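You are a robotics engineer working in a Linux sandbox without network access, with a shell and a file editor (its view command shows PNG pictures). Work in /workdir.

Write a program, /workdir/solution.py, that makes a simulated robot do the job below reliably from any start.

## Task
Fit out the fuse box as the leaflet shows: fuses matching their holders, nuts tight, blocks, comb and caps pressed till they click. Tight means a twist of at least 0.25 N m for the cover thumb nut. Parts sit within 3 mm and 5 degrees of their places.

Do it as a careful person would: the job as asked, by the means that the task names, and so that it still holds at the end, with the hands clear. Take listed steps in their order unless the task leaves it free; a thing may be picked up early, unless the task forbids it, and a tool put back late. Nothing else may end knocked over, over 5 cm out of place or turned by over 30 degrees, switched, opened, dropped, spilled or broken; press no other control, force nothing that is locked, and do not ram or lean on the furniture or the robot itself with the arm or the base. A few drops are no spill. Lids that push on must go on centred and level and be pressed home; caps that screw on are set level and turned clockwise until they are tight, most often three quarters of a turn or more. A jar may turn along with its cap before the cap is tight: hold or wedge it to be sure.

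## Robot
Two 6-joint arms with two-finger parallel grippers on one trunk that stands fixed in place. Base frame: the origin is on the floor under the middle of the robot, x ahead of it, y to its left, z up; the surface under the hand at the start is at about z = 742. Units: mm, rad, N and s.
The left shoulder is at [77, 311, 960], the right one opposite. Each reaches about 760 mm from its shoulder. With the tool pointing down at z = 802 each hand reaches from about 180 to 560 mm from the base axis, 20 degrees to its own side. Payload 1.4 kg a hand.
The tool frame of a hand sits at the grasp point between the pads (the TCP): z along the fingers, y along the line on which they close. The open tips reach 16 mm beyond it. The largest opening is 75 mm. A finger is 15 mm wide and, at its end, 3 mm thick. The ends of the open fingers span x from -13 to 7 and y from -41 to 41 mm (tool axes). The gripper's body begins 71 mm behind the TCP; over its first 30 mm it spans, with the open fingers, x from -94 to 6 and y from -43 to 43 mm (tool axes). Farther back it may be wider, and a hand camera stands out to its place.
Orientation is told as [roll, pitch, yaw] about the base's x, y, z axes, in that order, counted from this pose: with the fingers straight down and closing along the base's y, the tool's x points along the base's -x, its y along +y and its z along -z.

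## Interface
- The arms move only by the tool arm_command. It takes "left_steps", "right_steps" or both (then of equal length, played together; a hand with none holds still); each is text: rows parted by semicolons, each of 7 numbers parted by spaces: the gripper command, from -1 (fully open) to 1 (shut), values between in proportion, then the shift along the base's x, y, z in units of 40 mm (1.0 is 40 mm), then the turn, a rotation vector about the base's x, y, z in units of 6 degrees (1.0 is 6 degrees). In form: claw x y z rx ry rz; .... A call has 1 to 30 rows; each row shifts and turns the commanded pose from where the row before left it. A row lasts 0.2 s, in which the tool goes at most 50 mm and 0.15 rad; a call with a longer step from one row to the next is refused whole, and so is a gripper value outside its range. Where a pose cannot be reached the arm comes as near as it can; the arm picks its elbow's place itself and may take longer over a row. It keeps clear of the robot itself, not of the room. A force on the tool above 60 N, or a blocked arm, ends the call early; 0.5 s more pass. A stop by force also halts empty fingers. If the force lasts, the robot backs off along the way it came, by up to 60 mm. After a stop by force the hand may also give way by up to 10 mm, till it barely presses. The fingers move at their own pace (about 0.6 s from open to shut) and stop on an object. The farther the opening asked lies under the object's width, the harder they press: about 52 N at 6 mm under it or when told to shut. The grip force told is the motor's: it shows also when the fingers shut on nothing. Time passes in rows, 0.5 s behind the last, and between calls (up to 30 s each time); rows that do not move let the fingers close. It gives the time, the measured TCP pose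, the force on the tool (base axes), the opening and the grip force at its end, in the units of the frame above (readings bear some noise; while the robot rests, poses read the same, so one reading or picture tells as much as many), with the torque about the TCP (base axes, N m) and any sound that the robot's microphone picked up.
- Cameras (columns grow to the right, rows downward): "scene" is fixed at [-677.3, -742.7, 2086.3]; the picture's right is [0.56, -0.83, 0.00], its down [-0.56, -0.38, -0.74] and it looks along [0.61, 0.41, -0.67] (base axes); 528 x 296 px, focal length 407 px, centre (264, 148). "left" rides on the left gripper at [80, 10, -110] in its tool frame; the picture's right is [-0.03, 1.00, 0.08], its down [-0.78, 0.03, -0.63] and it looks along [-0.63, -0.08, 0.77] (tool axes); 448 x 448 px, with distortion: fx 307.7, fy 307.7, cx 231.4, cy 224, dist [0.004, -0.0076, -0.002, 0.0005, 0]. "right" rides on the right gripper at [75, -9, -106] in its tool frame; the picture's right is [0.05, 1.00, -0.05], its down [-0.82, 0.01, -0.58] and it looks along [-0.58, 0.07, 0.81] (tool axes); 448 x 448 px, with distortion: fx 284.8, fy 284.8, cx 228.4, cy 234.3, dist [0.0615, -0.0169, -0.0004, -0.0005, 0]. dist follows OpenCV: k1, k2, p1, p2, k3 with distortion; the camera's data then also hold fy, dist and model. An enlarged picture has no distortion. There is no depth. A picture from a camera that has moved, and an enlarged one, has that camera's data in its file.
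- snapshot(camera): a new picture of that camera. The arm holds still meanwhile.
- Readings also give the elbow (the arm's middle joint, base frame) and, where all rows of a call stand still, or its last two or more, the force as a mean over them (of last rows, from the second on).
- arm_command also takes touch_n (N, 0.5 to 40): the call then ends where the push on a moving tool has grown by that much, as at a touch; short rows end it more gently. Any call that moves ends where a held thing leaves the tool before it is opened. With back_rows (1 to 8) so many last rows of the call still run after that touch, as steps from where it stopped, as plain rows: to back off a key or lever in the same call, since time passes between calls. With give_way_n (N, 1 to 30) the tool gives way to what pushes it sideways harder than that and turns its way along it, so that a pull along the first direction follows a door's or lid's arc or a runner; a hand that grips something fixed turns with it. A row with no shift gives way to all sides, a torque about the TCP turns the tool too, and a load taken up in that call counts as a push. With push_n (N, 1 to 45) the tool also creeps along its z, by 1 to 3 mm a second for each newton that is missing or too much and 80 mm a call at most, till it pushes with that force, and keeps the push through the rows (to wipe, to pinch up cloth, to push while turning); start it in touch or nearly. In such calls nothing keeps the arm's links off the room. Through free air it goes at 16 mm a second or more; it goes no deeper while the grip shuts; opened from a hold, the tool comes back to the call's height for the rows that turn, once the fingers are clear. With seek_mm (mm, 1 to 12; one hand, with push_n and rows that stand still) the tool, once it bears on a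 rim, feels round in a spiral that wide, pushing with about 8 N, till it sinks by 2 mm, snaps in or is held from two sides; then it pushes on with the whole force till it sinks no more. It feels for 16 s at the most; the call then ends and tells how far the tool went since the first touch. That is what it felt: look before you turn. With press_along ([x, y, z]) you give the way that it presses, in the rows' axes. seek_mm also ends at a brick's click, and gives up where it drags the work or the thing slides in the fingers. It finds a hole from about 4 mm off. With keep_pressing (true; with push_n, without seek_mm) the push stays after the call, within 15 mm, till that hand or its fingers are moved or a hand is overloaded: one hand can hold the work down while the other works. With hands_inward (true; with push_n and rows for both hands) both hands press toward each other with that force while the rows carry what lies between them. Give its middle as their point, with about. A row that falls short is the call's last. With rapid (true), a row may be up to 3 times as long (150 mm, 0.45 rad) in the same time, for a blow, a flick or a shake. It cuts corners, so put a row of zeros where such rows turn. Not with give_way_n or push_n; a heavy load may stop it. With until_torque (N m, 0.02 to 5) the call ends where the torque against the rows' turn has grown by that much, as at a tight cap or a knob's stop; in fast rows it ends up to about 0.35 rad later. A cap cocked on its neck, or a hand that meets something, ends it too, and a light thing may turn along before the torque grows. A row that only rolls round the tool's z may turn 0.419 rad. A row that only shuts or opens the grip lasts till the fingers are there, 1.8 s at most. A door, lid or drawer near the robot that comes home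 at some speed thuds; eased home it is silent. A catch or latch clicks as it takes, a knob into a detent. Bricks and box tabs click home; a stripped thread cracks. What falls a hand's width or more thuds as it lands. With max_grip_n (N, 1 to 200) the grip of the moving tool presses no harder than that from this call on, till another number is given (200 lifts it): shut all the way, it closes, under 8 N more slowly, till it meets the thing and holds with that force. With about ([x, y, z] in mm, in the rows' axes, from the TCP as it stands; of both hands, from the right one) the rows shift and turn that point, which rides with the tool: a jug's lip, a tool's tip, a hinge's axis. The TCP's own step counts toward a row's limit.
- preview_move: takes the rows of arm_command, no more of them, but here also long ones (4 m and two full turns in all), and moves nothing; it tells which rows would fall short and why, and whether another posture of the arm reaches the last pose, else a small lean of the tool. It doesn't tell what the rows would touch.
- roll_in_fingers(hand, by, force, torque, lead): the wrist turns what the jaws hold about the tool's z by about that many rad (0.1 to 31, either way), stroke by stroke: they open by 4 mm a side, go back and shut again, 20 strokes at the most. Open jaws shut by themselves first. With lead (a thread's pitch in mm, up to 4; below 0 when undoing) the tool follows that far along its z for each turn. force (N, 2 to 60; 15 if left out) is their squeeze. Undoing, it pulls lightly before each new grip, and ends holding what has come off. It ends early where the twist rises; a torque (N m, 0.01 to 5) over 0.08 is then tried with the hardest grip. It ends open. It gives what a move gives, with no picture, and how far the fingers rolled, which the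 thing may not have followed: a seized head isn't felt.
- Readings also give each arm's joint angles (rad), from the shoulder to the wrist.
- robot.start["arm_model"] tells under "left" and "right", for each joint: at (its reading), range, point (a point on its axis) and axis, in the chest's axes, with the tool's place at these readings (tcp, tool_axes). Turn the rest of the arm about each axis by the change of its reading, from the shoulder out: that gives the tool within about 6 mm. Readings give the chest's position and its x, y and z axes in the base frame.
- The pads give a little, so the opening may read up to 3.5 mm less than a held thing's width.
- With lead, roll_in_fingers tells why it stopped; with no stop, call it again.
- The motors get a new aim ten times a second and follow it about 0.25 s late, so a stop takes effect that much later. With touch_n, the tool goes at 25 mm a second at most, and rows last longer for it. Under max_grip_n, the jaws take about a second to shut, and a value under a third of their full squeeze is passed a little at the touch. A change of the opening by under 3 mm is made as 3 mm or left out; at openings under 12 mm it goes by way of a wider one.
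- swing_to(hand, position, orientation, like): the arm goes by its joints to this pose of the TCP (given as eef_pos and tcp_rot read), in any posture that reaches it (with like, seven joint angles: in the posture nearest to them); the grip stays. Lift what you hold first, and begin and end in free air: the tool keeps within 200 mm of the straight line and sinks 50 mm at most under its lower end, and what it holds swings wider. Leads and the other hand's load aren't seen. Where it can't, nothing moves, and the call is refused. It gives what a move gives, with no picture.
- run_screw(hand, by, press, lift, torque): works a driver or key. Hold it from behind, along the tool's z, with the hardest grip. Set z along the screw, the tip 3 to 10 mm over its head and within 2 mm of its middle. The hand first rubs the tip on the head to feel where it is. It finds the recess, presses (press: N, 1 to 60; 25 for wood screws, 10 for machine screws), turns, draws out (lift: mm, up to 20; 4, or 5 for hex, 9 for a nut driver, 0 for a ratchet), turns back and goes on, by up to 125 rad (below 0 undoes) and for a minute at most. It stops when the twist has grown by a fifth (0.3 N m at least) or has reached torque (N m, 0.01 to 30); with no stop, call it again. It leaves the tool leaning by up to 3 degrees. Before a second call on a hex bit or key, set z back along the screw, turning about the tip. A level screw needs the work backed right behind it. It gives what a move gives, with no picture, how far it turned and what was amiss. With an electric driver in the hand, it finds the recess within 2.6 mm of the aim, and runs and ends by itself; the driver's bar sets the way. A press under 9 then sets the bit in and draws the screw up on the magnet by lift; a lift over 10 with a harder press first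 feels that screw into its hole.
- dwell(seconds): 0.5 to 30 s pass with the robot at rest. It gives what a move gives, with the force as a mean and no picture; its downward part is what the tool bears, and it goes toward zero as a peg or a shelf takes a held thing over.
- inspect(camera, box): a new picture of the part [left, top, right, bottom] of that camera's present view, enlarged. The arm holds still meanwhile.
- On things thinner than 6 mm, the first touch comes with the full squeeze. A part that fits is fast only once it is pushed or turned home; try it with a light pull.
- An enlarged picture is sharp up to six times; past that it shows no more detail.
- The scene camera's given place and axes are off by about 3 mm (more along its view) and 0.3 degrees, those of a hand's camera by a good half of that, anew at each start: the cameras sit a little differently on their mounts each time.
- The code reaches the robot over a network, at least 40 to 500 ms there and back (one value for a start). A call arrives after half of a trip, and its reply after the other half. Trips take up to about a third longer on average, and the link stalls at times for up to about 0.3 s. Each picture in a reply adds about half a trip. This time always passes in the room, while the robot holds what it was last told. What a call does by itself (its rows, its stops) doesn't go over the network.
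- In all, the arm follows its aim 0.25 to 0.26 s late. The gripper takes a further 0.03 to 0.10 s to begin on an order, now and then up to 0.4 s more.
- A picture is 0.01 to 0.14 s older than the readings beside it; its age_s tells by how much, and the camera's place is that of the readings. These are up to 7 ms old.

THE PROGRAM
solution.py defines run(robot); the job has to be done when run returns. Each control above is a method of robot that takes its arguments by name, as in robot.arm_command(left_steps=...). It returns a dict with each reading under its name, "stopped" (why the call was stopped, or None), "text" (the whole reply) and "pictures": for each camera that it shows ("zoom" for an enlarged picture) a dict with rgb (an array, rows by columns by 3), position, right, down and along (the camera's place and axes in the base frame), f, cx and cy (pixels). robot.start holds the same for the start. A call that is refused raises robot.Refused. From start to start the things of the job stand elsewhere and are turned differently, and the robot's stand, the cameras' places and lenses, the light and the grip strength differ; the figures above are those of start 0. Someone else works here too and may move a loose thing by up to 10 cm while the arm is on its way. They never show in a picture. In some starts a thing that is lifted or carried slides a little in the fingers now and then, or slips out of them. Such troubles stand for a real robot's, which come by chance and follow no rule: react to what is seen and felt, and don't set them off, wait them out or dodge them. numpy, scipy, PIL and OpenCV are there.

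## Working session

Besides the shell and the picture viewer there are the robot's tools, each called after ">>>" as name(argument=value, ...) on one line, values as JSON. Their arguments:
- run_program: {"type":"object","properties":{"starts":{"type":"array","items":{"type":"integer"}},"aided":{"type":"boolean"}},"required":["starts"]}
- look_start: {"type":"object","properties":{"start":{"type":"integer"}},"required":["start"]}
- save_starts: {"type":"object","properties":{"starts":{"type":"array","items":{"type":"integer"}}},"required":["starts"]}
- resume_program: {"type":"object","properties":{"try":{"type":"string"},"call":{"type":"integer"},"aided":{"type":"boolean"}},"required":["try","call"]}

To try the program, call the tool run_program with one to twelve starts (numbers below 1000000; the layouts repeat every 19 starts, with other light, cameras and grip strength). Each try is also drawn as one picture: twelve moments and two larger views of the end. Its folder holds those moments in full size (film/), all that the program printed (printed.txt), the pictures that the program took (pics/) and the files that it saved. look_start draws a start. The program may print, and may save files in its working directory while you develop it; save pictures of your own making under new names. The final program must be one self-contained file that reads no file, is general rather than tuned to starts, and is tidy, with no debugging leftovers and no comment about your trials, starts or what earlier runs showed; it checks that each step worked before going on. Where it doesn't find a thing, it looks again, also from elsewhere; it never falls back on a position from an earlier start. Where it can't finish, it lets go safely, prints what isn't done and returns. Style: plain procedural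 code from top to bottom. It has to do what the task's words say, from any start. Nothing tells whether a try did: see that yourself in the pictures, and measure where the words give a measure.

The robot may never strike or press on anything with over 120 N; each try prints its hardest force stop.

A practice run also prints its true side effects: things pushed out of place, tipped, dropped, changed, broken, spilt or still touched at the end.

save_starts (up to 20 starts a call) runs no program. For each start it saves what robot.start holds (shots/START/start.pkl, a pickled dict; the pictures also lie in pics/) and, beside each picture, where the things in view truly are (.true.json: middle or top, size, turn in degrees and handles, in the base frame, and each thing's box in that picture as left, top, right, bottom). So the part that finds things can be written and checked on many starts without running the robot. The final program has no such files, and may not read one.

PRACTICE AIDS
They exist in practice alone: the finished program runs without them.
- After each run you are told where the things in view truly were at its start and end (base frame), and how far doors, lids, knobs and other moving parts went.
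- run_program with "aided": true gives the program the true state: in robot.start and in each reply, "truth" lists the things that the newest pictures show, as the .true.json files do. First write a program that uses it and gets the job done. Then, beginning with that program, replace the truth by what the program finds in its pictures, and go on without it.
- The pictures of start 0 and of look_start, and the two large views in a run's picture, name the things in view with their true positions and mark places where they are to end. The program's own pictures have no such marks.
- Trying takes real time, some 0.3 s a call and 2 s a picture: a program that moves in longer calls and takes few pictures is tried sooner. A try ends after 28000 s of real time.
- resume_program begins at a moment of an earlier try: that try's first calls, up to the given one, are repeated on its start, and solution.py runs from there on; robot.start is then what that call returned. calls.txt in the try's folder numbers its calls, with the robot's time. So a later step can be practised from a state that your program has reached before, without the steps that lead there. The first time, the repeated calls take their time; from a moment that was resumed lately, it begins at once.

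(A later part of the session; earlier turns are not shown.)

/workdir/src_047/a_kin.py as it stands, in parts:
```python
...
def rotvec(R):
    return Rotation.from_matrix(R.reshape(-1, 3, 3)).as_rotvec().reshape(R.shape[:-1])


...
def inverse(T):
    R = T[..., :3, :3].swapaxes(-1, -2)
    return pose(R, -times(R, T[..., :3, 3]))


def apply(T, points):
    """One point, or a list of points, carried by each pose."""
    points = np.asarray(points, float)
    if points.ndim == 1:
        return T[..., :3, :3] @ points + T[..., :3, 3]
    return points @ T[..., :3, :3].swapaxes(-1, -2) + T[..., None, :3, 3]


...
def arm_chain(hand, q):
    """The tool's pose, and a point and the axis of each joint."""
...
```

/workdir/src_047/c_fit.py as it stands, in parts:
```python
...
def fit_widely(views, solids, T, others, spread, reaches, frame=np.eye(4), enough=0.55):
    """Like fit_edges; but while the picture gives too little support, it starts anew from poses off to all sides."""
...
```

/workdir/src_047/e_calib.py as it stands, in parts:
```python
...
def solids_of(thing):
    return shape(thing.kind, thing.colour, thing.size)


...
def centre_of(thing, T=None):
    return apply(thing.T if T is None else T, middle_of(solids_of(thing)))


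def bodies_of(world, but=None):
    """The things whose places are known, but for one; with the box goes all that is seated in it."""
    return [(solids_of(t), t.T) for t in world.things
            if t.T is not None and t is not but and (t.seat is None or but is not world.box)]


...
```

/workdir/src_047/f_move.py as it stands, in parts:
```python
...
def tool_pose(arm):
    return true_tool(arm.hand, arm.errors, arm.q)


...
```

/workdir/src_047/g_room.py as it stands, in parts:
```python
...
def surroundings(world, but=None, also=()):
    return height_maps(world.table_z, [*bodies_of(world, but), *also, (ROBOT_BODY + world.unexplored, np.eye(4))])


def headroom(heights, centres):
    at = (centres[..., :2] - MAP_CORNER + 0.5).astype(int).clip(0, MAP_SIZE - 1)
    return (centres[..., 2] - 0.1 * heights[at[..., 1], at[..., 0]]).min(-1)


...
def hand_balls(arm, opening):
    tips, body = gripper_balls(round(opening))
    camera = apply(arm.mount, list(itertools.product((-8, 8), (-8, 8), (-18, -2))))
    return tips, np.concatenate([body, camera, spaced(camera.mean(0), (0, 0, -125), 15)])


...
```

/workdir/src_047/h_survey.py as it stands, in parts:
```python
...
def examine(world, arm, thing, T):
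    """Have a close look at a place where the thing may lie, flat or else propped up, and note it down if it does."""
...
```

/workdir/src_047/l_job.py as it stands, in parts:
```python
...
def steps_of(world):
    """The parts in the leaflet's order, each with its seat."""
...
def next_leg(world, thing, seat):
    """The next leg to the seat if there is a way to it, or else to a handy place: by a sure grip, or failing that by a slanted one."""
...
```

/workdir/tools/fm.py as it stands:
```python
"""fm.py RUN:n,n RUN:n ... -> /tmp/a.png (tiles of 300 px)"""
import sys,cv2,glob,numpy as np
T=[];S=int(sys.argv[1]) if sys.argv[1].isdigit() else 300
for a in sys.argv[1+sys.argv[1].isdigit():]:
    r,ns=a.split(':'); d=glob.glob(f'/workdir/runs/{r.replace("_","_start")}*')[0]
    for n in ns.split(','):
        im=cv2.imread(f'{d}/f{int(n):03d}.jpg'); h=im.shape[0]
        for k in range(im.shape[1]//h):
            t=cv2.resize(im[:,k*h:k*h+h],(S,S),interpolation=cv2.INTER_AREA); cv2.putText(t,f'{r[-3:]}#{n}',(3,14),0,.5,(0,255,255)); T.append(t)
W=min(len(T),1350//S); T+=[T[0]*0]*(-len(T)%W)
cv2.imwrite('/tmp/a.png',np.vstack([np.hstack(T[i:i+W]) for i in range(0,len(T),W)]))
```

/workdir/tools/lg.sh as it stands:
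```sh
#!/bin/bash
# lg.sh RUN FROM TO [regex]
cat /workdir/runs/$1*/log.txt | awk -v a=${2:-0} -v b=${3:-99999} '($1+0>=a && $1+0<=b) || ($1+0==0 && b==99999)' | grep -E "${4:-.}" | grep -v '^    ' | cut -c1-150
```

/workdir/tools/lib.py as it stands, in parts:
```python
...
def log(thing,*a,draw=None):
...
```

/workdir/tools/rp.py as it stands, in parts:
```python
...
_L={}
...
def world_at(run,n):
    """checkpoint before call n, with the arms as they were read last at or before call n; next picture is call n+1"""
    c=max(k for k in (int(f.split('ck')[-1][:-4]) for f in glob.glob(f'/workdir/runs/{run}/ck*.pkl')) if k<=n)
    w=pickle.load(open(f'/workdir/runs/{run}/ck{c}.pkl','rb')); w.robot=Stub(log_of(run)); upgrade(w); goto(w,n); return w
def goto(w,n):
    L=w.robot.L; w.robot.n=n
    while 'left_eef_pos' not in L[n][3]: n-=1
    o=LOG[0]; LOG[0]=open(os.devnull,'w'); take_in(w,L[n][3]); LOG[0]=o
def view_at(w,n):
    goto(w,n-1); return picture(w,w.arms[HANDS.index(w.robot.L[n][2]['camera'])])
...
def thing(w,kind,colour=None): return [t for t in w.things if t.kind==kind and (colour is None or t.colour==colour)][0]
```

View /tmp/a.png

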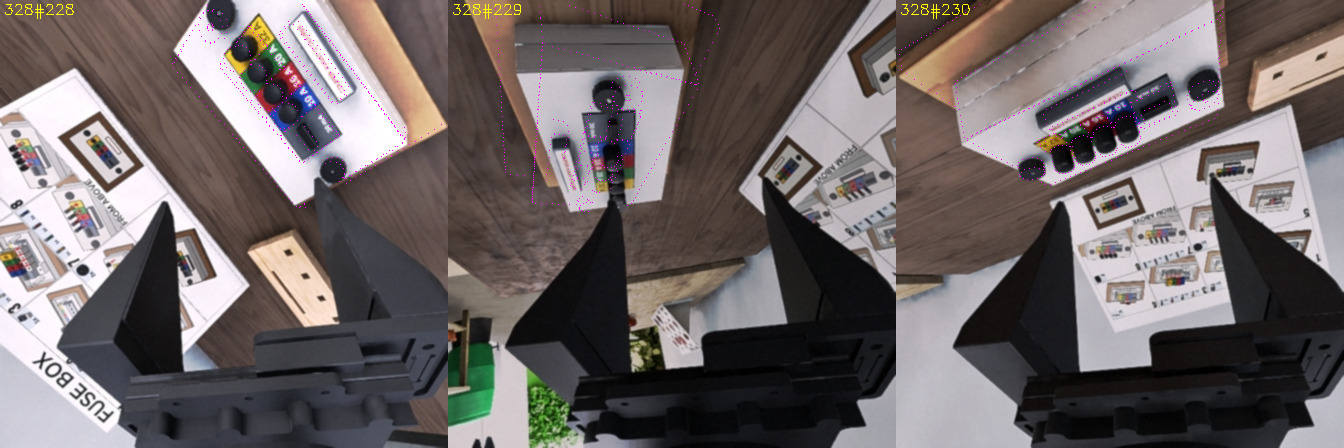

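```bash
cd /workdir && cat src/d_find.py; python3 - <<'E'
import glob,re,numpy as np
for d in sorted(glob.glob('/workdir/runs/04[4-7]_start*')):
    out=[];cur=None
    for l in open(d+'/log.txt'):
        if ' SLIDE ' in l: cur=[float(l.split()[3]),0,0,0,0,0]; out.append(cur)
        elif ' DRAG ' in l: cur=None
        elif ' dragged ' in l and cur:
            v=[float(x) for x in re.findall(r'-?[\d.]+',l)[1:]]
            cur[4]=max(cur[4],abs(v[0]-cur[1])); cur[1]=v[0]; cur[2]=max(cur[2],np.linalg.norm(v[3:6])); cur[3]=max(cur[3],v[2])
    print(d[-3:],' '.join(f'[{c[0]:.0f}:{c[1]:.0f} F{c[2]:.0f} z{c[3]:.0f} j{c[4]:.0f}]' for c in out[:1]+[c for c in out if c[0]>0]))
E
```

```text
# ---------------------------------------------------------------------------
# Finding things by their colours
# ---------------------------------------------------------------------------
TINTS = ("table", "white", "grey", "black", "blue", "red", "green", "yellow", "orange", "wood", "hidden")
HIDDEN = TINTS.index("hidden")
SHOWS_AS = {
    "white": {"white": 1, "grey": 0.5}, "grey": {"grey": 1, "black": 0.7, "table": 0.4, "blue": 0},
    "black": {"black": 1, "grey": 0.5, "table": -0.3}, "steel": {"white": 1, "grey": 1, "black": 0.5, "table": 0},
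    "blue": {"blue": 1}, "red": {"red": 1, "orange": 0.5}, "green": {"green": 1}, "yellow": {"yellow": 1, "wood": 0},
    "orange": {"orange": 1, "red": 0.7}, "board": {"wood": 1, "orange": 0.5, "yellow": 0.5, "table": 0},
    "gloss": {"black": 1, "grey": 1, "white": 0.3, "table": -0.2},
    "pine": {"wood": 1, "yellow": 0.3, "white": 0.2}, "paper": {**dict.fromkeys(TINTS, 0), "white": 1, "table": -1},
}


def outline_mask(view, bodies, margin=0):
    """The pixels that these bodies (posed in the camera's frame) cover."""
    mask = np.zeros(view.image.shape[:2], np.uint8)
    for solids, T in bodies:
        for s in solids:
            corners = apply(T, s.corners)
            if corners[:, 2].max() > 1:
                cv2.fillConvexPoly(mask, cv2.convexHull(project(view, corners).clip(-3e4, 3e4).astype(np.int32)), 1)
    return cv2.dilate(mask, np.ones((2 * margin + 1,) * 2, np.uint8)) > 0


def tint_map(view):
    """The tint of each pixel, with a hidden border."""
    hue, saturation, value = cv2.split(cv2.cvtColor(view.image * view.arm.gains, cv2.COLOR_RGB2HSV))
    hidden = outline_mask(view, view.riders)
    table = np.percentile(np.append(value[~hidden & ((saturation > 0.12) | (value < 130))], 100), 30)
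    small = cv2.resize(np.where(hidden, table, np.minimum(value, 1.5 * table)).astype(np.uint8), None, fx=0.25, fy=0.25)
    around = cv2.resize(cv2.medianBlur(small, 2 * int(view.f / 50) + 1), value.shape[::-1])
    hue = (hue + 30) % 360 - 30
    vivid = saturation * value / (value + 12)
    tests = {
        "hidden": hidden,
        "blue": (hue > 205) & (hue < 255) & (vivid > 0.36), "green": (hue > 85) & (hue < 170) & (vivid > 0.25),
        "red": (hue < 10) & (vivid > 0.45), "orange": (hue < 28) & (vivid > 0.62),
        "yellow": (hue > 36) & (hue < 70) & (vivid > 0.52),
        "wood": (hue > 8) & (hue < 65) & (vivid > 0.13) & (value > 1.5 * table),
        "black": value < 0.68 * around, "white": (vivid < 0.22) & (value > 1.55 * table),
        "grey": (vivid < 0.4 * min(np.median(vivid[~hidden]), 0.25)) | ((hue > 170) & (hue < 280)),
    }
    tints = np.select(list(tests.values()), [TINTS.index(name) for name in tests]).astype(np.uint8)
    tints[[0, -1]] = tints[:, [0, -1]] = HIDDEN
    return tints


@functools.lru_cache(None)
def colour_probes(kind, colour, size, rest):
    """For nine ways of looking at a resting thing: points on it and round it, and what each tint scores there."""
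    solids = shape(kind, colour, size)
    T = resting_poses(kind, solids)[rest]
    names = [name for name in SHOWS_AS if any(s.paint == name for s in solids)]
    own = [max(SHOWS_AS[name], key=SHOWS_AS[name].get) for name in names if name != "black" or len(names) == 1]
    rules = [(SHOWS_AS[name], -1) for name in names] + [({tint: -1 for tint in own}, 1)]
    table = np.array([[rule.get(tint, other) for tint in TINTS[:HIDDEN]] + [0] for rule, other in rules], np.float32)
    cameras = np.array([rot(EZ, k * math.pi / 4) @ rot(EX, math.pi + 0.6 * (k > 0)) for k in range(9)])
    random, points, rows = np.random.default_rng(0), [], []
    for R in cameras:
        camera = pose(R, -450 * R[:, 2])
        seen = apply(inverse(camera) @ T, corners_of(solids))
        flat = seen[:, :2] / seen[:, 2:]
        step = math.sqrt(np.ptp(flat, axis=0).prod()) / 36
        grid = np.meshgrid(*(np.arange(a - 8 * step, b + 8 * step, step) for a, b in zip(flat.min(0), flat.max(0))), [1.0])
        rays = np.concatenate(grid, -1)
        depth, _, paint, _ = cast(rays.reshape(-1, 3), [(solids, inverse(camera) @ T)])
        depth = depth.reshape(rays.shape[:2])
        away, nearest = ndimage.distance_transform_edt(np.isinf(depth), return_indices=True)
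        groups = [(paint == PAINT[name]).all(1) for name in names] + [((away > 3) & (away < 8)).ravel()]
        chance = sum(group / math.sqrt(group.sum() + 5) for group in groups)
        picked = random.choice(len(chance), 130, replace=False, p=chance / chance.sum())
        points.append(apply(inverse(T) @ camera, (rays * depth[tuple(nearest)][..., None]).reshape(-1, 3)[picked]))
        rows.append(np.argmax(groups, 0)[picked])
    return Record(T=T, points=np.array(points, np.float32), rows=np.array(rows), table=table,
                  towards=-cameras[:, :, 2] @ T[:3, :3])


def tints_at(view, points):
    """The tints at points that are given in the camera's frame."""
    at = (project(view, points) + 0.5).clip(0, len(view.tints) - 1).astype(int)
    return view.tints[at[..., 1], at[..., 0]]


def clearness(view, points):
    """How much a view's word counts for at these points: more when it is near, enlarged and steep."""
    towards = view.camera[:3, 3] - points
    return view.f * towards[..., 2] / length(towards) ** 2


def colour_scores(view, probes, poses):
    """How well the view's tints agree with a thing at each of these poses (up to 1), and the share that shows."""
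    T = inverse(view.camera) @ poses
    way = (inverse(T)[:, :3, 3] @ probes.towards.T).argmax(1)
    tints = tints_at(view, apply(T.astype(np.float32), probes.points[way]))
    return probes.table[probes.rows[way], tints].mean(1), (tints != HIDDEN).mean(1)


def tint_plan(views, tints, height, step):
    """A plan of the table at this height: the share of views that see these tints in each cell; and the cells' places."""
    grid = np.array([[step, 0, 170], [0, step, -780], [0, 0, height], [0, 0, 1]])
    ballots = np.stack([np.isin(TINTS, tints), np.array(TINTS) != "hidden"], 1).astype(np.uint8)
    votes = np.zeros((1560 // step, 780 // step, 2))
    for view in views:
        lens = np.array([[view.f, 0, view.centre[0]], [0, view.f, view.centre[1]], [0, 0, 1]])
        votes += ballots[cv2.warpPerspective(view.tints, lens @ inverse(view.camera)[:3] @ grid, votes.shape[1::-1],
                                             flags=cv2.WARP_INVERSE_MAP | cv2.INTER_NEAREST, borderValue=HIDDEN)]
    return votes[..., 0] / np.maximum(votes[..., 1], 1), grid


def leaflet_search(views, table_z):
    """The leaflet leans back from a line on the table, with white behind that line and none before or beside it."""
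    shares, grid = tint_plan(views, ("white", "grey"), table_z, 5)
    probes = np.array([(x, y, np.sign(x)) for x in (-30, -8, 8, 30) for y in range(-180, 181, 20)]
                      + [(x, y, -1) for x in (5, 10, 15) for y in (-260, -235, 235, 260)])
    places = np.array(list(itertools.product(range(620, 920, 8), range(-400, 401, 16), [table_z], range(-45, 46, 3))))
    poses = pose(rot(EZ, places[:, 3] * DEG), places[:, :3])
    cells = ((apply(poses, probes)[..., :2] - grid[:2, 2]) / 5 + 0.5).astype(int).clip(0, np.array(shares.shape[::-1]) - 1)
    scores = shares[cells[..., 1], cells[..., 0]] @ probes[:, 2]
    return poses[scores.argmax()]


def colour_search(views, thing, rest, table_z, count):
    """The likeliest few places for a thing that rests on the table in this way."""
    probes = colour_probes(thing.kind, thing.colour, thing.size, rest)
    tints, anchor, step, turns = {
        "box": (("grey", "black"), (0, 0, RAIL_Z), 12, 24), "cover": (("white",), (82, 0, COVER_Z), 18, 24),
        "rack": (("wood",), (0, 0, 20), 15, 24),
        "isolator": (("white",), (0, 0, 18), 9, 24), "holder": ((thing.colour,), (0, 0, 42), 7, 24),
        "comb": (("orange", "red"), (0, 0, 17), 5, 48), "fuse": ((thing.colour,), (0, 0, 19), 3, 24 if rest else 1),
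    }.get(thing.kind, (("black", "grey"), (0, 0, 9), 4, 12 if rest else 1))
    anchor = apply(probes.T, np.array(anchor) * thing.size)
    shares, grid = tint_plan(views, tints, table_z + anchor[2], step)
    blobs, found = ndimage.label(shares > 0.3, np.ones((3, 3)))[0], []
    moves = np.array(list(itertools.product((0, -step, step), (0, -step, step), (0,), (0, -6 / turns, 6 / turns)[:turns])))

    def rated(places, witnesses):
        poses = pose(rot(EZ, places[:, 3]), places[:, :3]) @ shift(-anchor) @ probes.T
        score, share = np.mean([colour_scores(view, probes, poses) for view in witnesses], 0)
        return score / (0.7 * share + 0.3), poses

    for rows, columns in ndimage.value_indices(blobs, ignore_value=0).values():
        spots = np.stack([columns, rows, np.ones(len(rows))], 1) @ grid[:3].T
        worth = [(clearness(view, spots) * (tints_at(view, apply(inverse(view.camera), spots)) != HIDDEN)).mean()
                 for view in views if len(spots) > 2]
        witnesses = [views[k] for k in np.argsort(worth)[::-1][:6] if worth[k] > 0.15]
        if not witnesses:
            continue
        places = np.array([(*spot, 2 * math.pi * k / turns) for spot in spots for k in range(turns)])
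        scores = rated(places, witnesses[:3])[0]
        for _ in range(3):
            best = places[scores.argmax()]
            if scores.max() < 0.1:
                break
            scores[(length(places[:, :2] - best[:2]) < 4 * step) & (np.cos(places[:, 3] - best[3]) > 0.8)] = -1
            for fineness in (0.5, 0.5, 0.25, 0.12):
                fine, poses = rated(best + fineness * moves, witnesses)
                best = best + fineness * moves[fine.argmax()]
            found.append(Record(colour=fine.max(), T=poses[fine.argmax()], rest=rest, views=witnesses))
    return sorted((f for f in found if f.colour > 0.25), key=lambda f: -f.colour)[:count]
266 [-95:-99 F7 z5 j17] [93:95 F6 z7 j15]
271 [-142:-147 F17 z13 j11] [129:134 F16 z20 j48] [24:75 F16 z34 j68]
272 [-91:-97 F6 z5 j15] [90:106 F6 z5 j17]
273 [-50:-47 F10 z5 j10]
274 [-85:-84 F14 z8 j10] [78:77 F8 z5 j22]
275 [-130:-134 F14 z12 j11] [117:129 F11 z12 j25]
276 [-48:-54 F8 z4 j10] [47:49 F10 z13 j19]
277 [-64:-66 F14 z6 j10]
279 [-60:-64 F13 z7 j10] [58:64 F13 z31 j57] [25:39 F13 z17 j31]
280 [-63:-70 F10 z5 j11] [61:62 F7 z8 j20]
281 [-74:-77 F19 z10 j10] [62:4 F12 z9 j1] [63:73 F16 z9 j32]
282 [-59:-61 F4 z2 j12] [57:56 F6 z8 j12]
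286 [-84:-86 F5 z2 j13] [83:96 F8 z5 j25]
287 [-60:-63 F7 z4 j12] [60:66 F7 z2 j18]
288 [-148:-152 F10 z7 j12] [143:155 F11 z15 j49]
289 [-134:-137 F8 z6 j14] [137:140 F7 z3 j13]
290 [-150:-108 F22 z14 j11]
292 [-59:-65 F12 z5 j16]
294 [-131:-138 F11 z10 j11]
296 [-63:-69 F10 z5 j10] [62:85 F11 z8 j24]
297 [-83:-86 F12 z7 j11] [79:94 F14 z7 j34]
298 [-58:-64 F6 z5 j11] [58:63 F7 z6 j26]
302 [-119:-124 F11 z6 j14] [119:132 F12 z7 j27]
303 [-101:-106 F11 z5 j13] [98:105 F10 z7 j24]
304 [-91:-93 F11 z6 j14] [82:57 F11 z12 j41] [39:47 F12 z8 j34]
308 [-136:-55 F11 z9 j9] [132:46 F9 z16 j31] [104:41 F10 z12 j30] [75:46 F9 z12 j32] [47:67 F9 z26 j52]
309 [-150:-54 F14 z8 j8]
310 [-87:-89 F4 z1 j14] [84:97 F7 z5 j19]
311 [-62:-62 F3 z1 j12] [64:71 F7 z4 j17]
312 [-85:-85 F3 z0 j13] [92:97 F6 z5 j13]
313 [-130:-64 F19 z9 j10]
314 [-54:-56 F11 z5 j9] [47:56 F12 z9 j40]
317 [-58:-63 F13 z6 j11] [51:58 F14 z16 j44]
318 [-60:-65 F11 z5 j9] [58:63 F11 z19 j47]
319 [-72:-77 F4 z3 j13] [69:79 F6 z5 j14]
320 [-60:-59 F5 z3 j14] [55:57 F7 z4 j18]
326 [-151:-155 F10 z6 j14] [146:147 F9 z6 j21]
327 [-130:-74 F10 z8 j10] [127:42 F7 z9 j29] [96:100 F10 z6 j24]
328 [-145:-47 F13 z8 j9] [133:66 F16 z15 j50]
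332 [-130:-44 F11 z8 j8]
336 [-60:-63 F9 z4 j12] [57:68 F10 z5 j29]
347 [-152:-44 F16 z8 j7]
351 [-133:-67 F16 z8 j10]
366 [-146:-49 F10 z8 j9] [140:68 F10 z8 j30] [80:57 F9 z9 j28] [37:39 F9 z5 j22]
```

```bash
cd /workdir && tools/lg.sh 047_start366 1085 1260 'ghold (LEG|ends)|TROU|DONE'; grep -n -A8 'kind == "box"' src/b_shapes.py | cut -c1-170; cat > /tmp/t12.py <<'E'
import sys; sys.path[:0]=['/workdir/tools']
from rp import *
import lib
np.set_printoptions(precision=2,suppress=True,linewidth=200)
for n in (647,671,695,720,744):
  w=world_at('047_start366',n); t=thing(w,'holder','green'); seat=[s for x,s in steps_of(w) if x is t][0]
  leg=next_leg(w,t,seat); print(n,'known',t.ends_known,leg.cost,'now',t.T[2,:3],np.arctan2(t.T[1,2],t.T[0,2])/DEG,'end',leg.end[:3,3],leg.end[2,:3],np.arctan2(leg.end[1,2],leg.end[0,2])/DEG)
E
python3 /tmp/t12.py; cat src/h_survey.py
```

```text
1104 ghold LEG left 3.5 table 40.0 43.2 [451 362] 
1116  TROUBLE stopped in row 3 (left hand): the held thing left the tool; the commanded pose is now the measured one @ fit_part deliver pick_up withdr
1129 ghold LEG left 5.0 table 5.0 43.2 [458 367] 
1146 ghold LEG right 3.4 table 50.0 43.2 [271 -1.3] 
1173 ghold LEG left .65 seat 15.0 43.2 [272 0.3] 
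1219 ghold DONE T[0.4 -0.4 -0.8]0 
101:    if kind == "box":
102-        return box_shape(("grey",) + colour if colour else ())
103-    if kind == "cover":
104-        return cover_shape()
105-    if kind == "rack":
106-        return [cuboid(100, 45, (0, 20), "pine")]
107-    if kind == "isolator":
108-        return block_shape(17.8, "grey", 53.5) + [cuboid(13, 4.2, (52.5, 63), "black", 0.1, 1)]
109-    if kind == "holder":
647 known False 2.3397100268920172 now [-1. -0.  0.] 9.106922228174154 end [423.78 355.8  749.1 ] [-1. -0.  0.] 9.106922228174154
671 known False 2.1694040769987515 now [-1. -0.  0.] 9.563050116394168 end [423.81 355.59 749.1 ] [-1. -0. -0.] 9.563050116394168
695 known False 2.6698280003487675 now [-1. -0.  0.] 9.94294603019578 end [423.85 364.64 749.1 ] [-1.  0.  0.] -10.057053969804219
720 known False 2.75500499715716 now [-1. -0.  0.] -9.738273955115897 end [423.83 364.49 749.1 ] [-1. -0.  0.] -9.738273955115897
744 known False 2.81260942489445 now [-1.  0. -0.] -9.966154437070998 end [423.85 355.37 749.1 ] [-1.  0.  0.] 10.033845562928999


# ---------------------------------------------------------------------------
# Looking the table over
# ---------------------------------------------------------------------------
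# Where each hand looks, on its own side, and with how much roll (degrees)
SURVEY_SPOTS = ((270, 630, -30), (500, 630, -60), (720, 600, -30), (740, 390, 0), (740, 190, -20), (740, 0, 40),
                (580, -20, 90), (580, 200, 30), (580, 420, -20), (420, 500, -40), (420, 300, 10), (420, 100, 50),
                (270, 0, -30), (270, 220, 0), (270, 440, 30))
# From which sides each hand looks at the box to learn its errors: direction, distance, roll (degrees) and elbow (rad)
BOX_TOUR = (((-1, 0.2, 0.5), 260, 0, None), ((-0.4, 1, 0.7), 220, -70, None), ((-0.2, 0.6, 1), 220, -40, 0.5),
            ((-0.2, 0, 1), 220, 40, 0.65), ((-0.4, 0, 1), 220, 80, None), ((-0.6, 0.3, 1), 220, 0, None))
# The heights on which a dropped part may land: the table, the board or the rack, the rail or the cover, the fitted cover
LEVELS = (0, 21, RAIL_Z, RIM_Z + COVER_Z)


def shoulder_side(arm, spot):
    """The direction from which an arm sees a spot with ease."""
    return unit(arm_base(arm.hand) - np.multiply(spot, (1, 1, 0)))


def nearest_arm(world, spot):
    return world.arms[int(spot[1] < 0)]


def overview(world, arm, spot, direction, roll):
    look_from(world, arm, [spot], direction, 360, roll=roll)
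    return [picture(world, arm, box) for box in ((0, 0, 448, 448), (0, 0, 256, 256), (192, 0, 448, 256))]


def with_tints(views):
    for view in views:
        view.tints = tint_map(view)
    return views


def balance_white(arm, views):
    pixels = np.concatenate([v.image[::4, ::4].reshape(-1, 3) for v in views if v.arm is arm])
    pixels = pixels[pixels.max(1) < 245]
    pixels = pixels[pixels.min(1) >= np.percentile(pixels.min(1), 92)]
    arm.gains = 1 / np.median(pixels / pixels.mean(1, keepdims=True), 0).astype(np.float32)


def read_label(world, thing, views):
    """A block looks the same from both ends but for its print. Turn its pose round if that shows at the wrong end."""
    patch = thing.size * np.array(list(itertools.product(range(-6, 7), range(-19, -9), [NOSE_Z])))
    for view in views:
        eye, ends = view.camera[:3, 3], [apply(T, patch) for T in (thing.T, thing.T @ HALF_TURN)]
        hiding = bodies_of(world) + [(solids, view.camera @ T) for solids, T in view.riders]
        shown = np.all([in_sight(eye, points, hiding).reshape(13, -1) for points in ends], (0, 2))
        at = project(view, apply(inverse(view.camera), ends)).astype(np.float32)
        if shown.sum() > 4 and 0 < at.min() < at.max() < len(view.image) and unit(eye - ends[0][0]) @ thing.T[:3, 2] > 0.2:
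            lines = cv2.remap(view.image, at[..., 0], at[..., 1], cv2.INTER_LINEAR).reshape(2, 13, -1, 3)[:, shown]
            printed, plain = np.median(length(lines.std(2)), 1) + 1
            log(thing, 'label', printed, plain, shown.mean())
            if max(printed, plain) > 3 * min(printed, plain):
                thing.T, thing.ends_known = thing.T if printed > plain else thing.T @ HALF_TURN, True


def read_ends(thing, views):
    """Only its pins tell the comb's ends apart, and only its handle the cover's. Turn the pose round if they fit better so."""
    telling, rest = ([s for s in solids_of(thing) if (s.paint in ("copper", "grey")) == tells] for tells in (True, False))
    as_found, turned_round = (fit_edges(views, telling, T, [(rest, T)], [0.1] * 6, (1,)).support for T in (thing.T, thing.T @ HALF_TURN))
    log(thing, 'ends', as_found, turned_round)
    if turned_round > as_found:
        thing.T = thing.T @ HALF_TURN
    thing.ends_known = abs(turned_round - as_found) > 0.2


def read_face(world, thing, views):
    """Caps and nuts are both black and round. See which of them fits best, and on which of its faces."""
    place, options = shift((*centre_of(thing)[:2], world.table_z)), [(thing.kind, thing.T)]
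    for kind in ("cap", "nut"):
        for rest in resting_poses(kind, shape(kind, None, thing.size)):
            options += [(kind, T) for T in place @ spin(EZ, np.arange(0, 360, 360 if abs(rest[2, 2]) > 0.5 else 30) * DEG) @ rest]
    fits = [fit_edges(views, shape(kind, None, thing.size), T, bodies_of(world, thing), (0.2, 0.2, 15, 5, 5, 1), (6, 3, 1.5, 1))
            for kind, T in options]
    best = np.argmax([fit.support + fit.all_round + 0.1 * (fit.T[2, 2] > 0.5) + 0.1 * (fit is fits[0]) for fit in fits])
    if best:
        log(thing, 'rather', options[best][0], fits[best].T[2, 2], fits[best].support, fits[best].all_round, fits[0].all_round)
        thing.T = laid_flat(world, thing, fits[best].T) if options[best][0] == thing.kind else None


def read_strips(box, views):
    """The coloured strips on the box's floor tell which way round it stands and where each holder goes."""
    points = box.size * np.array([[(a + t * (b - a), y, FLOOR_Z) for t in (0.2, 0.5, 0.8) for y in (-51, 51)]
                                  for a, b in zip(SLOT_EDGES[1:], SLOT_EDGES[2:])])
    readings = []
    for T in (box.T, box.T @ HALF_TURN):
        tints = np.concatenate([tints_at(view, apply(inverse(view.camera) @ T, points)) for view in views], 1)
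        readings += [(sum((row == TINTS.index(colour)).sum() for row, colour in zip(tints, order)), order, T)
                     for order in itertools.permutations(COLOURS)]
    _, box.colour, box.T = max(readings, key=lambda reading: reading[0])
    log(box, box.colour, sorted(int(r[0]) for r in readings)[-3:])


def examine(world, arm, thing, T):
    """Have a close look at a place where the thing may lie, flat or else propped up, and note it down if it does."""
    look, solids, others = [close_up(world, arm, corners_at(thing, T))], solids_of(thing), bodies_of(world, thing)
    flat, least = on_table(world, thing, T), {"fuse": 0.38, "comb": 0.48, "nut": 0.5}.get(thing.kind, 0.55)
    if flat:
        fit = fit_widely(look, solids, laid_flat(world, thing, T), others, (0.2, 0.2, 5, 5, 5, 1), (6, 3, 1.5, 1))
    if not flat or 0.25 < fit.support < (0.7 if thing.kind in BLOCKS else least):
        free = fit_widely(look, solids, T, others, (6, 6, 4, 4, 4, 3), (6, 3, 1.5, 1), enough=0.78)
        if not flat or free.support > max(fit.support + 0.1, 0.69):
            fit, flat, least = free, False, 0.55
    log(thing, 'examine', fit.support, centre_of(thing, T), centre_of(thing, fit.T) - centre_of(thing, T), fit.all_round, 'flat' if flat else 'free', draw=(look, solids, fit.T))
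    thing.T = laid_flat(world, thing, fit.T) if flat else fit.T
    if fit.support < least or thing.kind in ("cap", "nut") and fit.all_round < 0.18:
        thing.T = None
    elif thing.kind in ("cap", "nut") and fit.support < 0.85 and flat:
        read_face(world, thing, look)
    elif thing.kind in BLOCKS and not thing.ends_known:
        read_label(world, thing, look)
    elif thing.kind in ("comb", "cover") and not thing.ends_known:
        read_ends(thing, look)
    return look


def confirm(world, thing, T):
    centre = centre_of(thing, T)
    arm = nearest_arm(world, centre)
    direction = shoulder_side(arm, centre) + 0.9 * T[:3, 2] * (thing.kind in BLOCKS) + EZ * (thing.kind == "comb")
    look_from(world, arm, apply(T, corners_of(solids_of(thing))), direction, 260, thing)
    return examine(world, arm, thing, T)


def find_in(world, views, thorough, level=0):
    """Find the missing things in these views, the larger ones first. Returns the close looks that it took."""
    looks = []
    for (kind, _), alike in itertools.groupby([t for t in world.things if t.T is None], lambda t: (t.kind, t.colour)):
        missing, tries = list(alike), 3
        missing[0].ends_known = False
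        guesses = candidates(world, views, missing[0], kind in ROUND and not thorough, level)
        for guess in guesses:
            centre = centre_of(missing[0], guess.T)
            if kind == "rack":
                missing[0].T = max(guesses, key=lambda g: g.agreeing * g.colour).T
                log(missing[0], *[(int(g.agreeing), round(g.colour, 2)) for g in guesses], centre_of(missing[0]))
            elif all(length(centre - centre_of(t)) > 15 for t in world.things if t.T is not None):
                with suppress(Trouble):
                    looks.append(confirm(world, missing[0], guess.T))
                tries -= missing[0].T is None
            missing = [t for t in missing if t.T is None]
            if not missing or not tries:
                break
    return looks


def search(world, near):
    """Look for the missing things: first round the given place, then all over the table."""
    places = [(x, y * side) for x, y, _ in SURVEY_SPOTS for side in (-1, 1)]
    ring = [near[:2] + step for step in np.array([(0, 0), (0, 110), (0, -110), (0, 0), (-110, 0), (110, 0)])]
    views = []
    for k, place in enumerate(ring + sorted(places, key=lambda p: length(p - near[:2]))):
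        if all(t.T is not None for t in world.things):
            return
        spot = np.append(np.clip(place, (270, -650), (760, 650)), world.table_z)
        views = views[-3:] + with_tints(overview(world, nearest_arm(world, spot), spot, EZ, (-1) ** k))
        find_in(world, views, False)
        for level in LEVELS[:1 if world.unexplored or k < 2 else None]:
            find_in(world, views, True, level * world.size)
    if any(t.T is None for t in world.things):
        raise Trouble("not found: " + ", ".join(name_of(t) for t in world.things if t.T is None))


def recalibrate(world, looks):
    """Each arm finds the box along its rail for itself, so that the two cannot settle some holes apart."""
    box, things = world.box, [t for t in world.things if t.T is not None and t.kind not in ("leaflet", "rack")]
    for _ in range(3):
        sightings = []
        for arm in world.arms:
            own = [look for look in looks if look[0].arm is arm]
            box.T = fit_along_rail([look[0] for look in own], box, box.T, bodies_of(world, box), (0.01, 0.01, 2, 5, 5, 0.01), 4).T
            sightings += [s for thing in things for s in further_sightings(world, own, thing)]
        calibrate(world, sightings)
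        update_cameras(looks)
        log(None, 'calibrated', 1000 * world.size, world.table_z)


def survey(world, steepness):
    """Find everything on the table, and learn on the way how the arms' readings err."""
    box, looks = world.box, []
    for thing in world.things:
        thing.T, world.unexplored = None, UNEXPLORED
    for arm, (x, y, roll) in itertools.product(world.arms, SURVEY_SPOTS):
        spot = (x, y * SIDE[arm.hand], world.table_z)
        looks.append(overview(world, arm, spot, shoulder_side(arm, spot) + steepness * EZ, roll * SIDE[arm.hand] * DEG))
    views = list(itertools.chain(*looks))
    for arm in world.arms:
        balance_white(arm, views)
    with_tints(views)
    large = [t for t in world.things if t.kind in BLOCKS + ("box", "cover")]
    sightings = [s for thing in large for s in first_sightings(world, looks, thing)]
    if box.T is None:
        raise Trouble("not found: box")
    calibrate(world, sightings)
    update_cameras(looks)
    recalibrate(world, looks)
    for thing in large[1:]:
        thing.T = None
    world.leaflet.T = leaflet_search([without(view, bodies_of(world)) for view in views[::3]], world.table_z)
    looks += find_in(world, views, False)
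    search(world, np.array([680, 0]))
    world.unexplored = []
    read_strips(box, views)
    corners = corners_of(solids_of(box)[1:])
    for arm, ((x, y, z), distance, roll, elbow) in itertools.product(world.arms[::-1], BOX_TOUR):
        look_from(world, arm, apply(box.T, corners), (x, y * SIDE[arm.hand], z), distance, box,
                  roll=roll * SIDE[arm.hand] * DEG, elbow=elbow)
        looks.append([close_up(world, arm, apply(box.T, corners[side * corners[:, 0] > 0])) for side in (-1, 1)])
    recalibrate(world, looks)
```

```bash
cd /workdir && tools/lg.sh 047_start351 100 412 'comb|calib'; tools/lg.sh 047_start332 100 462 'comb|calib'; python3 tools/fm.py 330 047_351:40,41,43,44 047_332:41,42,44,45,48,49,50 >/dev/null
```

```text
122  calibrated 1054.4 737.6 
122  calibrated 1054.8 737.2 
122  calibrated 1054.7 737.2 
139 comb examine .61 [770 294 743] [-1.5 3.8 -0.7] .29 flat #7
139 comb ends .15 .54 
198  calibrated 1049.9 734.1 
198  calibrated 1049.8 733.8 
198  calibrated 1049.8 734.0 
373 comb LEG left 14.4 table 46.0 8 [775 293] 
378 comb examine .61 [775 293 739] [-0.4 -1.2 -1.3] .32 flat #40
382 comb again .59 .03 [-2.9 -3.6 -1.2] #41
386 comb closed .00 8 [0.0 0.2 0.1 1.3 -1.2 0.6] 
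386  TROUBLE the fingers closed to 0.0 mm, not on the comb @ make_room deliver pick_up close_on 
397 comb LEG left 14.5 table 46.0 8 [774 291] 
400 comb examine .64 [774 291 739] [-2.2 -1.5 -1.4] .35 flat #43
400 comb ends .30 .27 
408 comb again .65 .02 [-2.3 -3.2 -1.0] #44
412 comb closed .00 8 [-0.2 -0.2 0.1 0.5 -0.0 1.3] 
412  TROUBLE the fingers closed to 0.0 mm, not on the comb @ make_room deliver pick_up close_on 
122  calibrated 1048.8 738.2 
122  calibrated 1049.1 738.1 
122  calibrated 1049.2 738.2 
139 comb examine .62 [766 291 744] [-0.0 3.0 -0.3] .39 flat #7
139 comb ends .59 .16 
197  calibrated 1051.2 736.4 
197  calibrated 1050.4 739.9 
197  calibrated 1050.2 740.1 
364 comb LEG left 12.0 table 46.0 8 [771 294] 
368 comb examine .59 [771 294 745] [2.8 1.1 -1.2] .42 flat #41
380 comb again .61 .41 [-0.7 -0.7 -0.5] #42
384 comb closed .00 8 [-0.4 -0.8 0.0 -5.8 3.0 -1.4] 
384  TROUBLE the fingers closed to 0.0 mm, not on the comb @ make_room deliver pick_up close_on 
395 comb LEG left 13.8 table 46.0 8 [774 295] 
399 comb examine .59 [774 295 745] [2.2 1.2 -1.2] .39 flat #44
399 comb ends .47 .19 
403 comb again .53 .51 [-2.3 -2.0 -2.8] #45
407 comb closed .00 8 [-0.5 -0.8 0.1 -3.2 2.2 0.5] 
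407  TROUBLE the fingers closed to 0.0 mm, not on the comb @ make_room deliver pick_up close_on 
418 comb LEG left inf table 56.4 27 [776 297] 
418 comb DRAG [-20.0 0.0 0.0] left [0.8 -0.2 -0.6] [19.6 0.0 6.0] 
433 comb examine .51 [756 296 745] [0.7 -4.0 -0.9] .29 flat #47
433 comb ends .60 .14 
433 comb LEG left 9.2 table 46.0 8 [756 292] 
436 comb examine .52 [756 292 745] [2.1 -0.9 -0.6] .26 flat #48
439 comb again .86 .18 [2.3 -4.7 0.8] #49
443 comb closed 5.5 8 [-0.6 -0.2 0.1 -2.6 3.3 -0.7] 
445 comb in hand .66 [21.5 0.6 3.2 0.7 5.2 0.5] #50
460 comb examine .63 [738 243 745] [0.6 -6.9 -0.4] .42 flat #52
460 comb ends .19 .07 
460 comb LEG left inf table 46.9 27 [739 236] 
460  TROUBLE no hand reaches the comb @ make_room deliver free_up draw_nearer 
```

View /tmp/a.png

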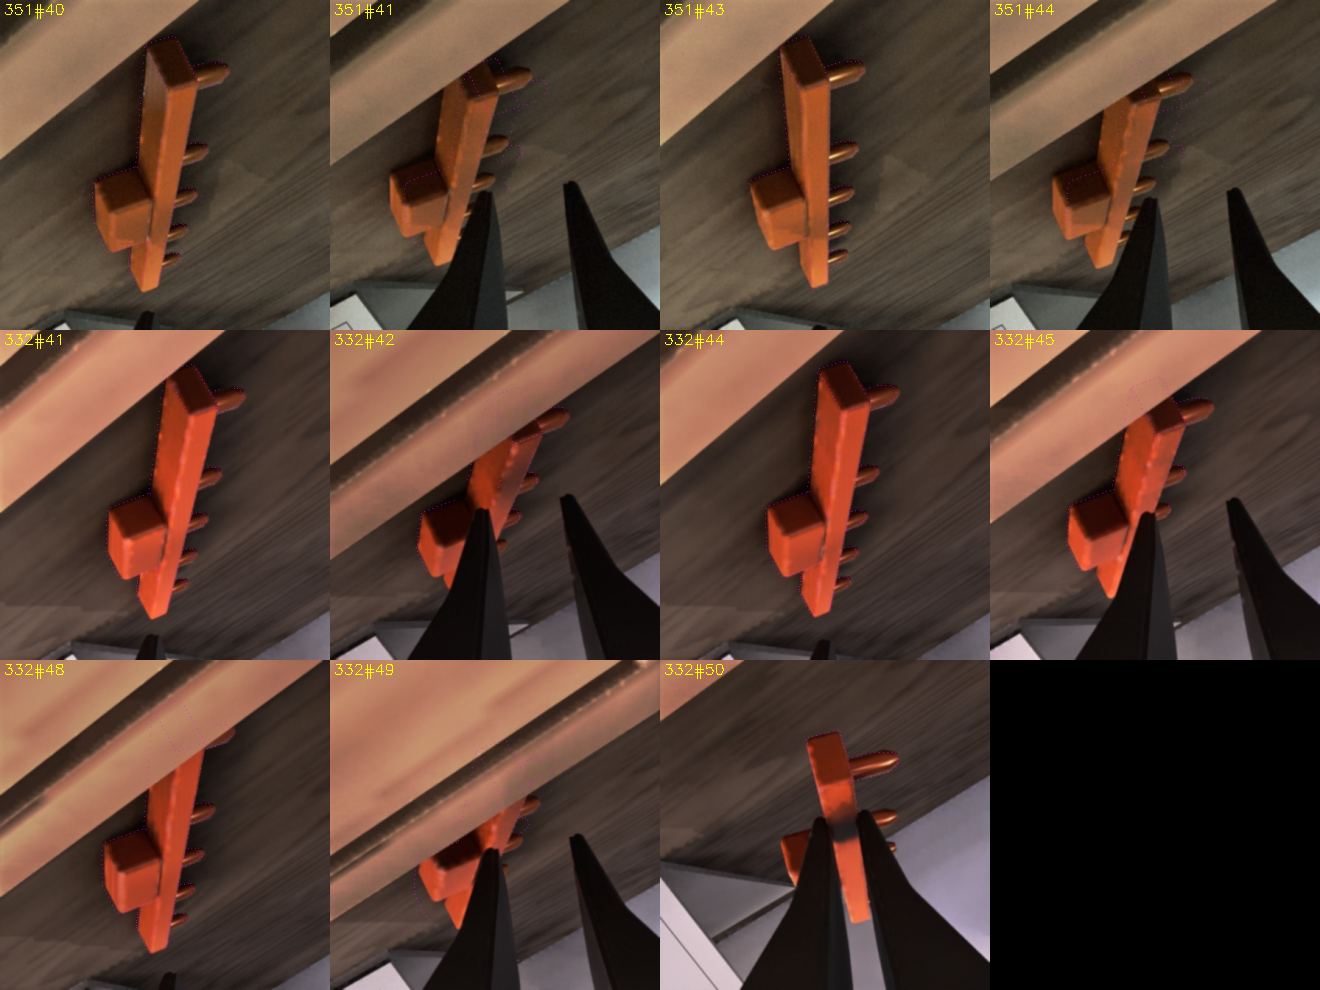

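```bash
cd /workdir && sed -n '/^def fit_edges/,$p' src/c_fit.py; cat > /tmp/t13.py <<'E'
import sys; sys.path[:0]=['/workdir/tools']
from rp import *
import lib,rp,re
np.set_printoptions(precision=1,suppress=True,linewidth=200)
lib.log=lambda *a,**k:None
for run in sys.argv[1:]:
  lines=[l.split() for l in open(f'/workdir/runs/{run}/log.txt') if re.match(r'\d+ comb (LEG|examine|again|closed)',l)]
  c=0
  for i,l in enumerate(lines):
    if l[2]=='again' and float(l[3])<0.9 and c<3:
      c+=1
      n0,n1,n2,n3=[int(x[0]) for x in lines[i-2:i+2]]
      w=world_at(run,n0); t=thing(w,'comb')
      if t.T is None: continue
      leg=next_leg(w,t,None); arm=leg.arm
      goto(w,n1-1); examine(w,arm,t,leg.start)
      if t.T is None: continue
      v=view_at(w,n2); f=fit_widely([v],solids_of(t),t.T,bodies_of(w,t),(1,1,1,6,6,6),(6,3,1.5,1))
      goto(w,n3-1); C=t.T@inverse(f.T); T=C@tool_pose(arm); tips,body=hand_balls(arm,arm.gap); maps=surroundings(w,t)
      lead=arm_chain(arm.hand,arm.q)[0]
      print(run[-3:],n2,'was',l[4],'free %.2f'%f.support,centre_of(t,f.T)-centre_of(t),rotvec(C[:3,:3])/DEG,'gap',lines[i+1][3],'tips z',apply(T,tips[:12])[:,2].reshape(2,-1).min(1)-w.table_z,'cam room %.1f'%headroom(maps[HAND_BALL],apply(T,body)),'off',T[:3,3]-(t.T@leg.grip)[:3,3],'F',arm.force,'open',arm.gap)
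  rp._L.clear()
E
python3 /tmp/t13.py 047_start332 047_start351 047_start336 046_start304 046_start311 045_start298 045_start294 044_start275 044_start279 044_start280 2>&1 | tail -30
```

```text
def fit_edges(views, solids, T, others, spread, reaches, frame=np.eye(4)):
    """Lay a body's edges onto those in the views, searching within these reaches (mm) in turn.

    Spread is how far the pose T may be off: in degrees about the frame's axes, and in mm along them."""
    axes = np.kron(np.diag([1 / DEG, 1]), frame[:3, :3].T @ T[:3, :3])
    start, prior = T, axes.T @ np.diag(np.array(spread, float) ** -2) @ axes
    for reach in reaches:
        matches = []
        for view in views:
            to_camera = inverse(view.camera)
            hiding = [(s, to_camera @ P) for s, P in others] + view.riders
            samples = edge_samples(view, solids, to_camera @ T, hiding)
            if len(samples.at) > 5:
                samples.scale = view.f / apply(to_camera @ T, samples.points)[:, 2].mean()
                samples.reach = int(np.clip(reach * samples.scale, 2, 30))
                matches.append((view, edge_matches(view, samples, samples.reach)))
        if not matches:
            return Record(T=start, information=prior, support=0.0, seen=0.0, all_round=0.0)
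        for narrowing in (1, 2, 4, 4):
            information, gradient = prior.copy(), prior @ difference(start, T)
            for view, samples in matches:
                errors, slopes = edge_equations(view, samples, inverse(view.camera) @ T)
                weights = samples.quality * samples.trust
                samples.agreeing = weights * np.exp(-0.5 * (errors / (0.8 + 0.25 * samples.scale)) ** 2)
                doubt = (0.5 + (0.15 * samples.scale) ** 2) * (1 + 0.6 * samples.scale) * np.where(samples.one_paint, 2 * reach, 1)
                weights = weights / doubt / (1 + (errors * narrowing / samples.reach) ** 2)
                information += slopes.T @ (slopes * weights[:, None])
                gradient += slopes.T @ (weights * errors)
            T = nudged(T, -np.linalg.solve(information, gradient))
    agreeing, trust, seen = np.sum([(s.agreeing.sum(), s.trust.sum(), 5 * len(s.at) / s.scale) for _, s in matches], 0)
    return Record(T=T, information=information, support=agreeing / trust, seen=seen, all_round=all_round(matches[0][1]))


def fit_widely(views, solids, T, others, spread, reaches, frame=np.eye(4), enough=0.55):
    """Like fit_edges; but while the picture gives too little support, it starts anew from poses off to all sides."""
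    best = fit_edges(views, solids, T, others, spread, reaches, frame)
    steps = np.diag(3 * np.multiply(spread, np.repeat([DEG, 1], 3))) @ np.kron(np.eye(2), frame[:3, :3].T @ T[:3, :3])
    for step, sign in itertools.product(steps[np.greater(spread, 0.5)], (1, -1)):
        if best.support < enough:
            fit = fit_edges(views, solids, nudged(T, sign * step), others, spread, reaches, frame)
            best = fit if fit.support > best.support + 0.08 else best
    return best
332 380 was .41 free 0.43 [-0.7 -0.7 -0.6] [-0.8  0.9 -0.1] gap .00 tips z [ 8.3 14. ] cam room 12.0 off [5.6 0.8 6.9] F [-5.4  0.3  2.4] open 14.8
332 403 was .51 free 0.52 [-2.2 -2.1 -2.8] [-0.6  0.8 -0.3] gap .00 tips z [ 8.8 14.4] cam room 13.1 off [5.5 2.8 7.4] F [-2.4  0.2  2. ] open 15.2
351 382 was .03 free 0.77 [-10.7  -3.2  -2.7] [-0.8  0.  -0.2] gap .00 tips z [ 6.6 12.3] cam room 3.4 off [15.2  3.   5.1] F [0.4 0.  1.5] open 14.6
351 408 was .02 free 0.65 [-9.1 -4.3 -2.3] [-1.  -0.3 -0.5] gap .00 tips z [ 6.6 12.3] cam room 3.0 off [12.7  4.9  5.1] F [-4.2  0.1  1.8] open 14.6
351 429 was .05 free 0.66 [-13.8  -4.2  -2.9] [-1.  -0.3 -0.2] gap .00 tips z [ 4.8 10.3] cam room 3.8 off [14.   4.3  3.4] F [-1.5  0.1  0.9] open 14.8
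336 423 was .58 free 0.58 [ 0.9 -0.2 -1.4] [-0.3  0.3 -0.2] gap 5.0 tips z [6.7 0.5] cam room 8.1 off [-0.9  0.2 -0.8] F [2.1 0.3 1.3] open 14.8
304 318 was .72 free 0.75 [-0.1 -1.5  2.2] [-0.1 -0.1  0.1] gap .00 tips z [9.2 2.2] cam room 2.5 off [-0.1  0.1  1.1] F [-2.4  0.4  1.6] open 15.6
311 244 was .68 free 0.69 [ 0.7 -0.6 -1. ] [-0.1  0.8 -0.7] gap .00 tips z [9.7 1.8] cam room 12.9 off [0.1 0.4 0.6] F [-8.8  2.5  2.4] open 15.0
294 381 was .22 free 0.23 [ 9.8 -5.9 -2.8] [ 0.6 -0.3 -0.3] gap 5.2 tips z [4.1 9.6] cam room 12.9 off [-9.4  6.4  2.8] F [-8.8  1.6  1.1] open 14.7
275 335 was .33 free 0.34 [ 4.9 -0.4  0.3] [ 0.7  0.1 -0.3] gap 5.5 tips z [ 1.6 10.2] cam room 1.5 off [-4.8  0.7  0.4] F [ 5.1  0.5 -0.7] open 16.0
279 274 was .53 free 0.50 [-0.2 -1.  -0. ] [-0.8  0.3  0. ] gap 4.6 tips z [7.  0.9] cam room 3.1 off [ 1.9  1.3 -0.3] F [2.4 0.2 1.5] open 14.9
280 227 was .62 free 0.62 [ 1.1 -0.1  0.9] [-0.1  0.3 -0.1] gap 4.8 tips z [-0.1  3. ] cam room 16.1 off [-0.7 -0.2 -1.4] F [2.3 0.7 0.9] open 14.0
```

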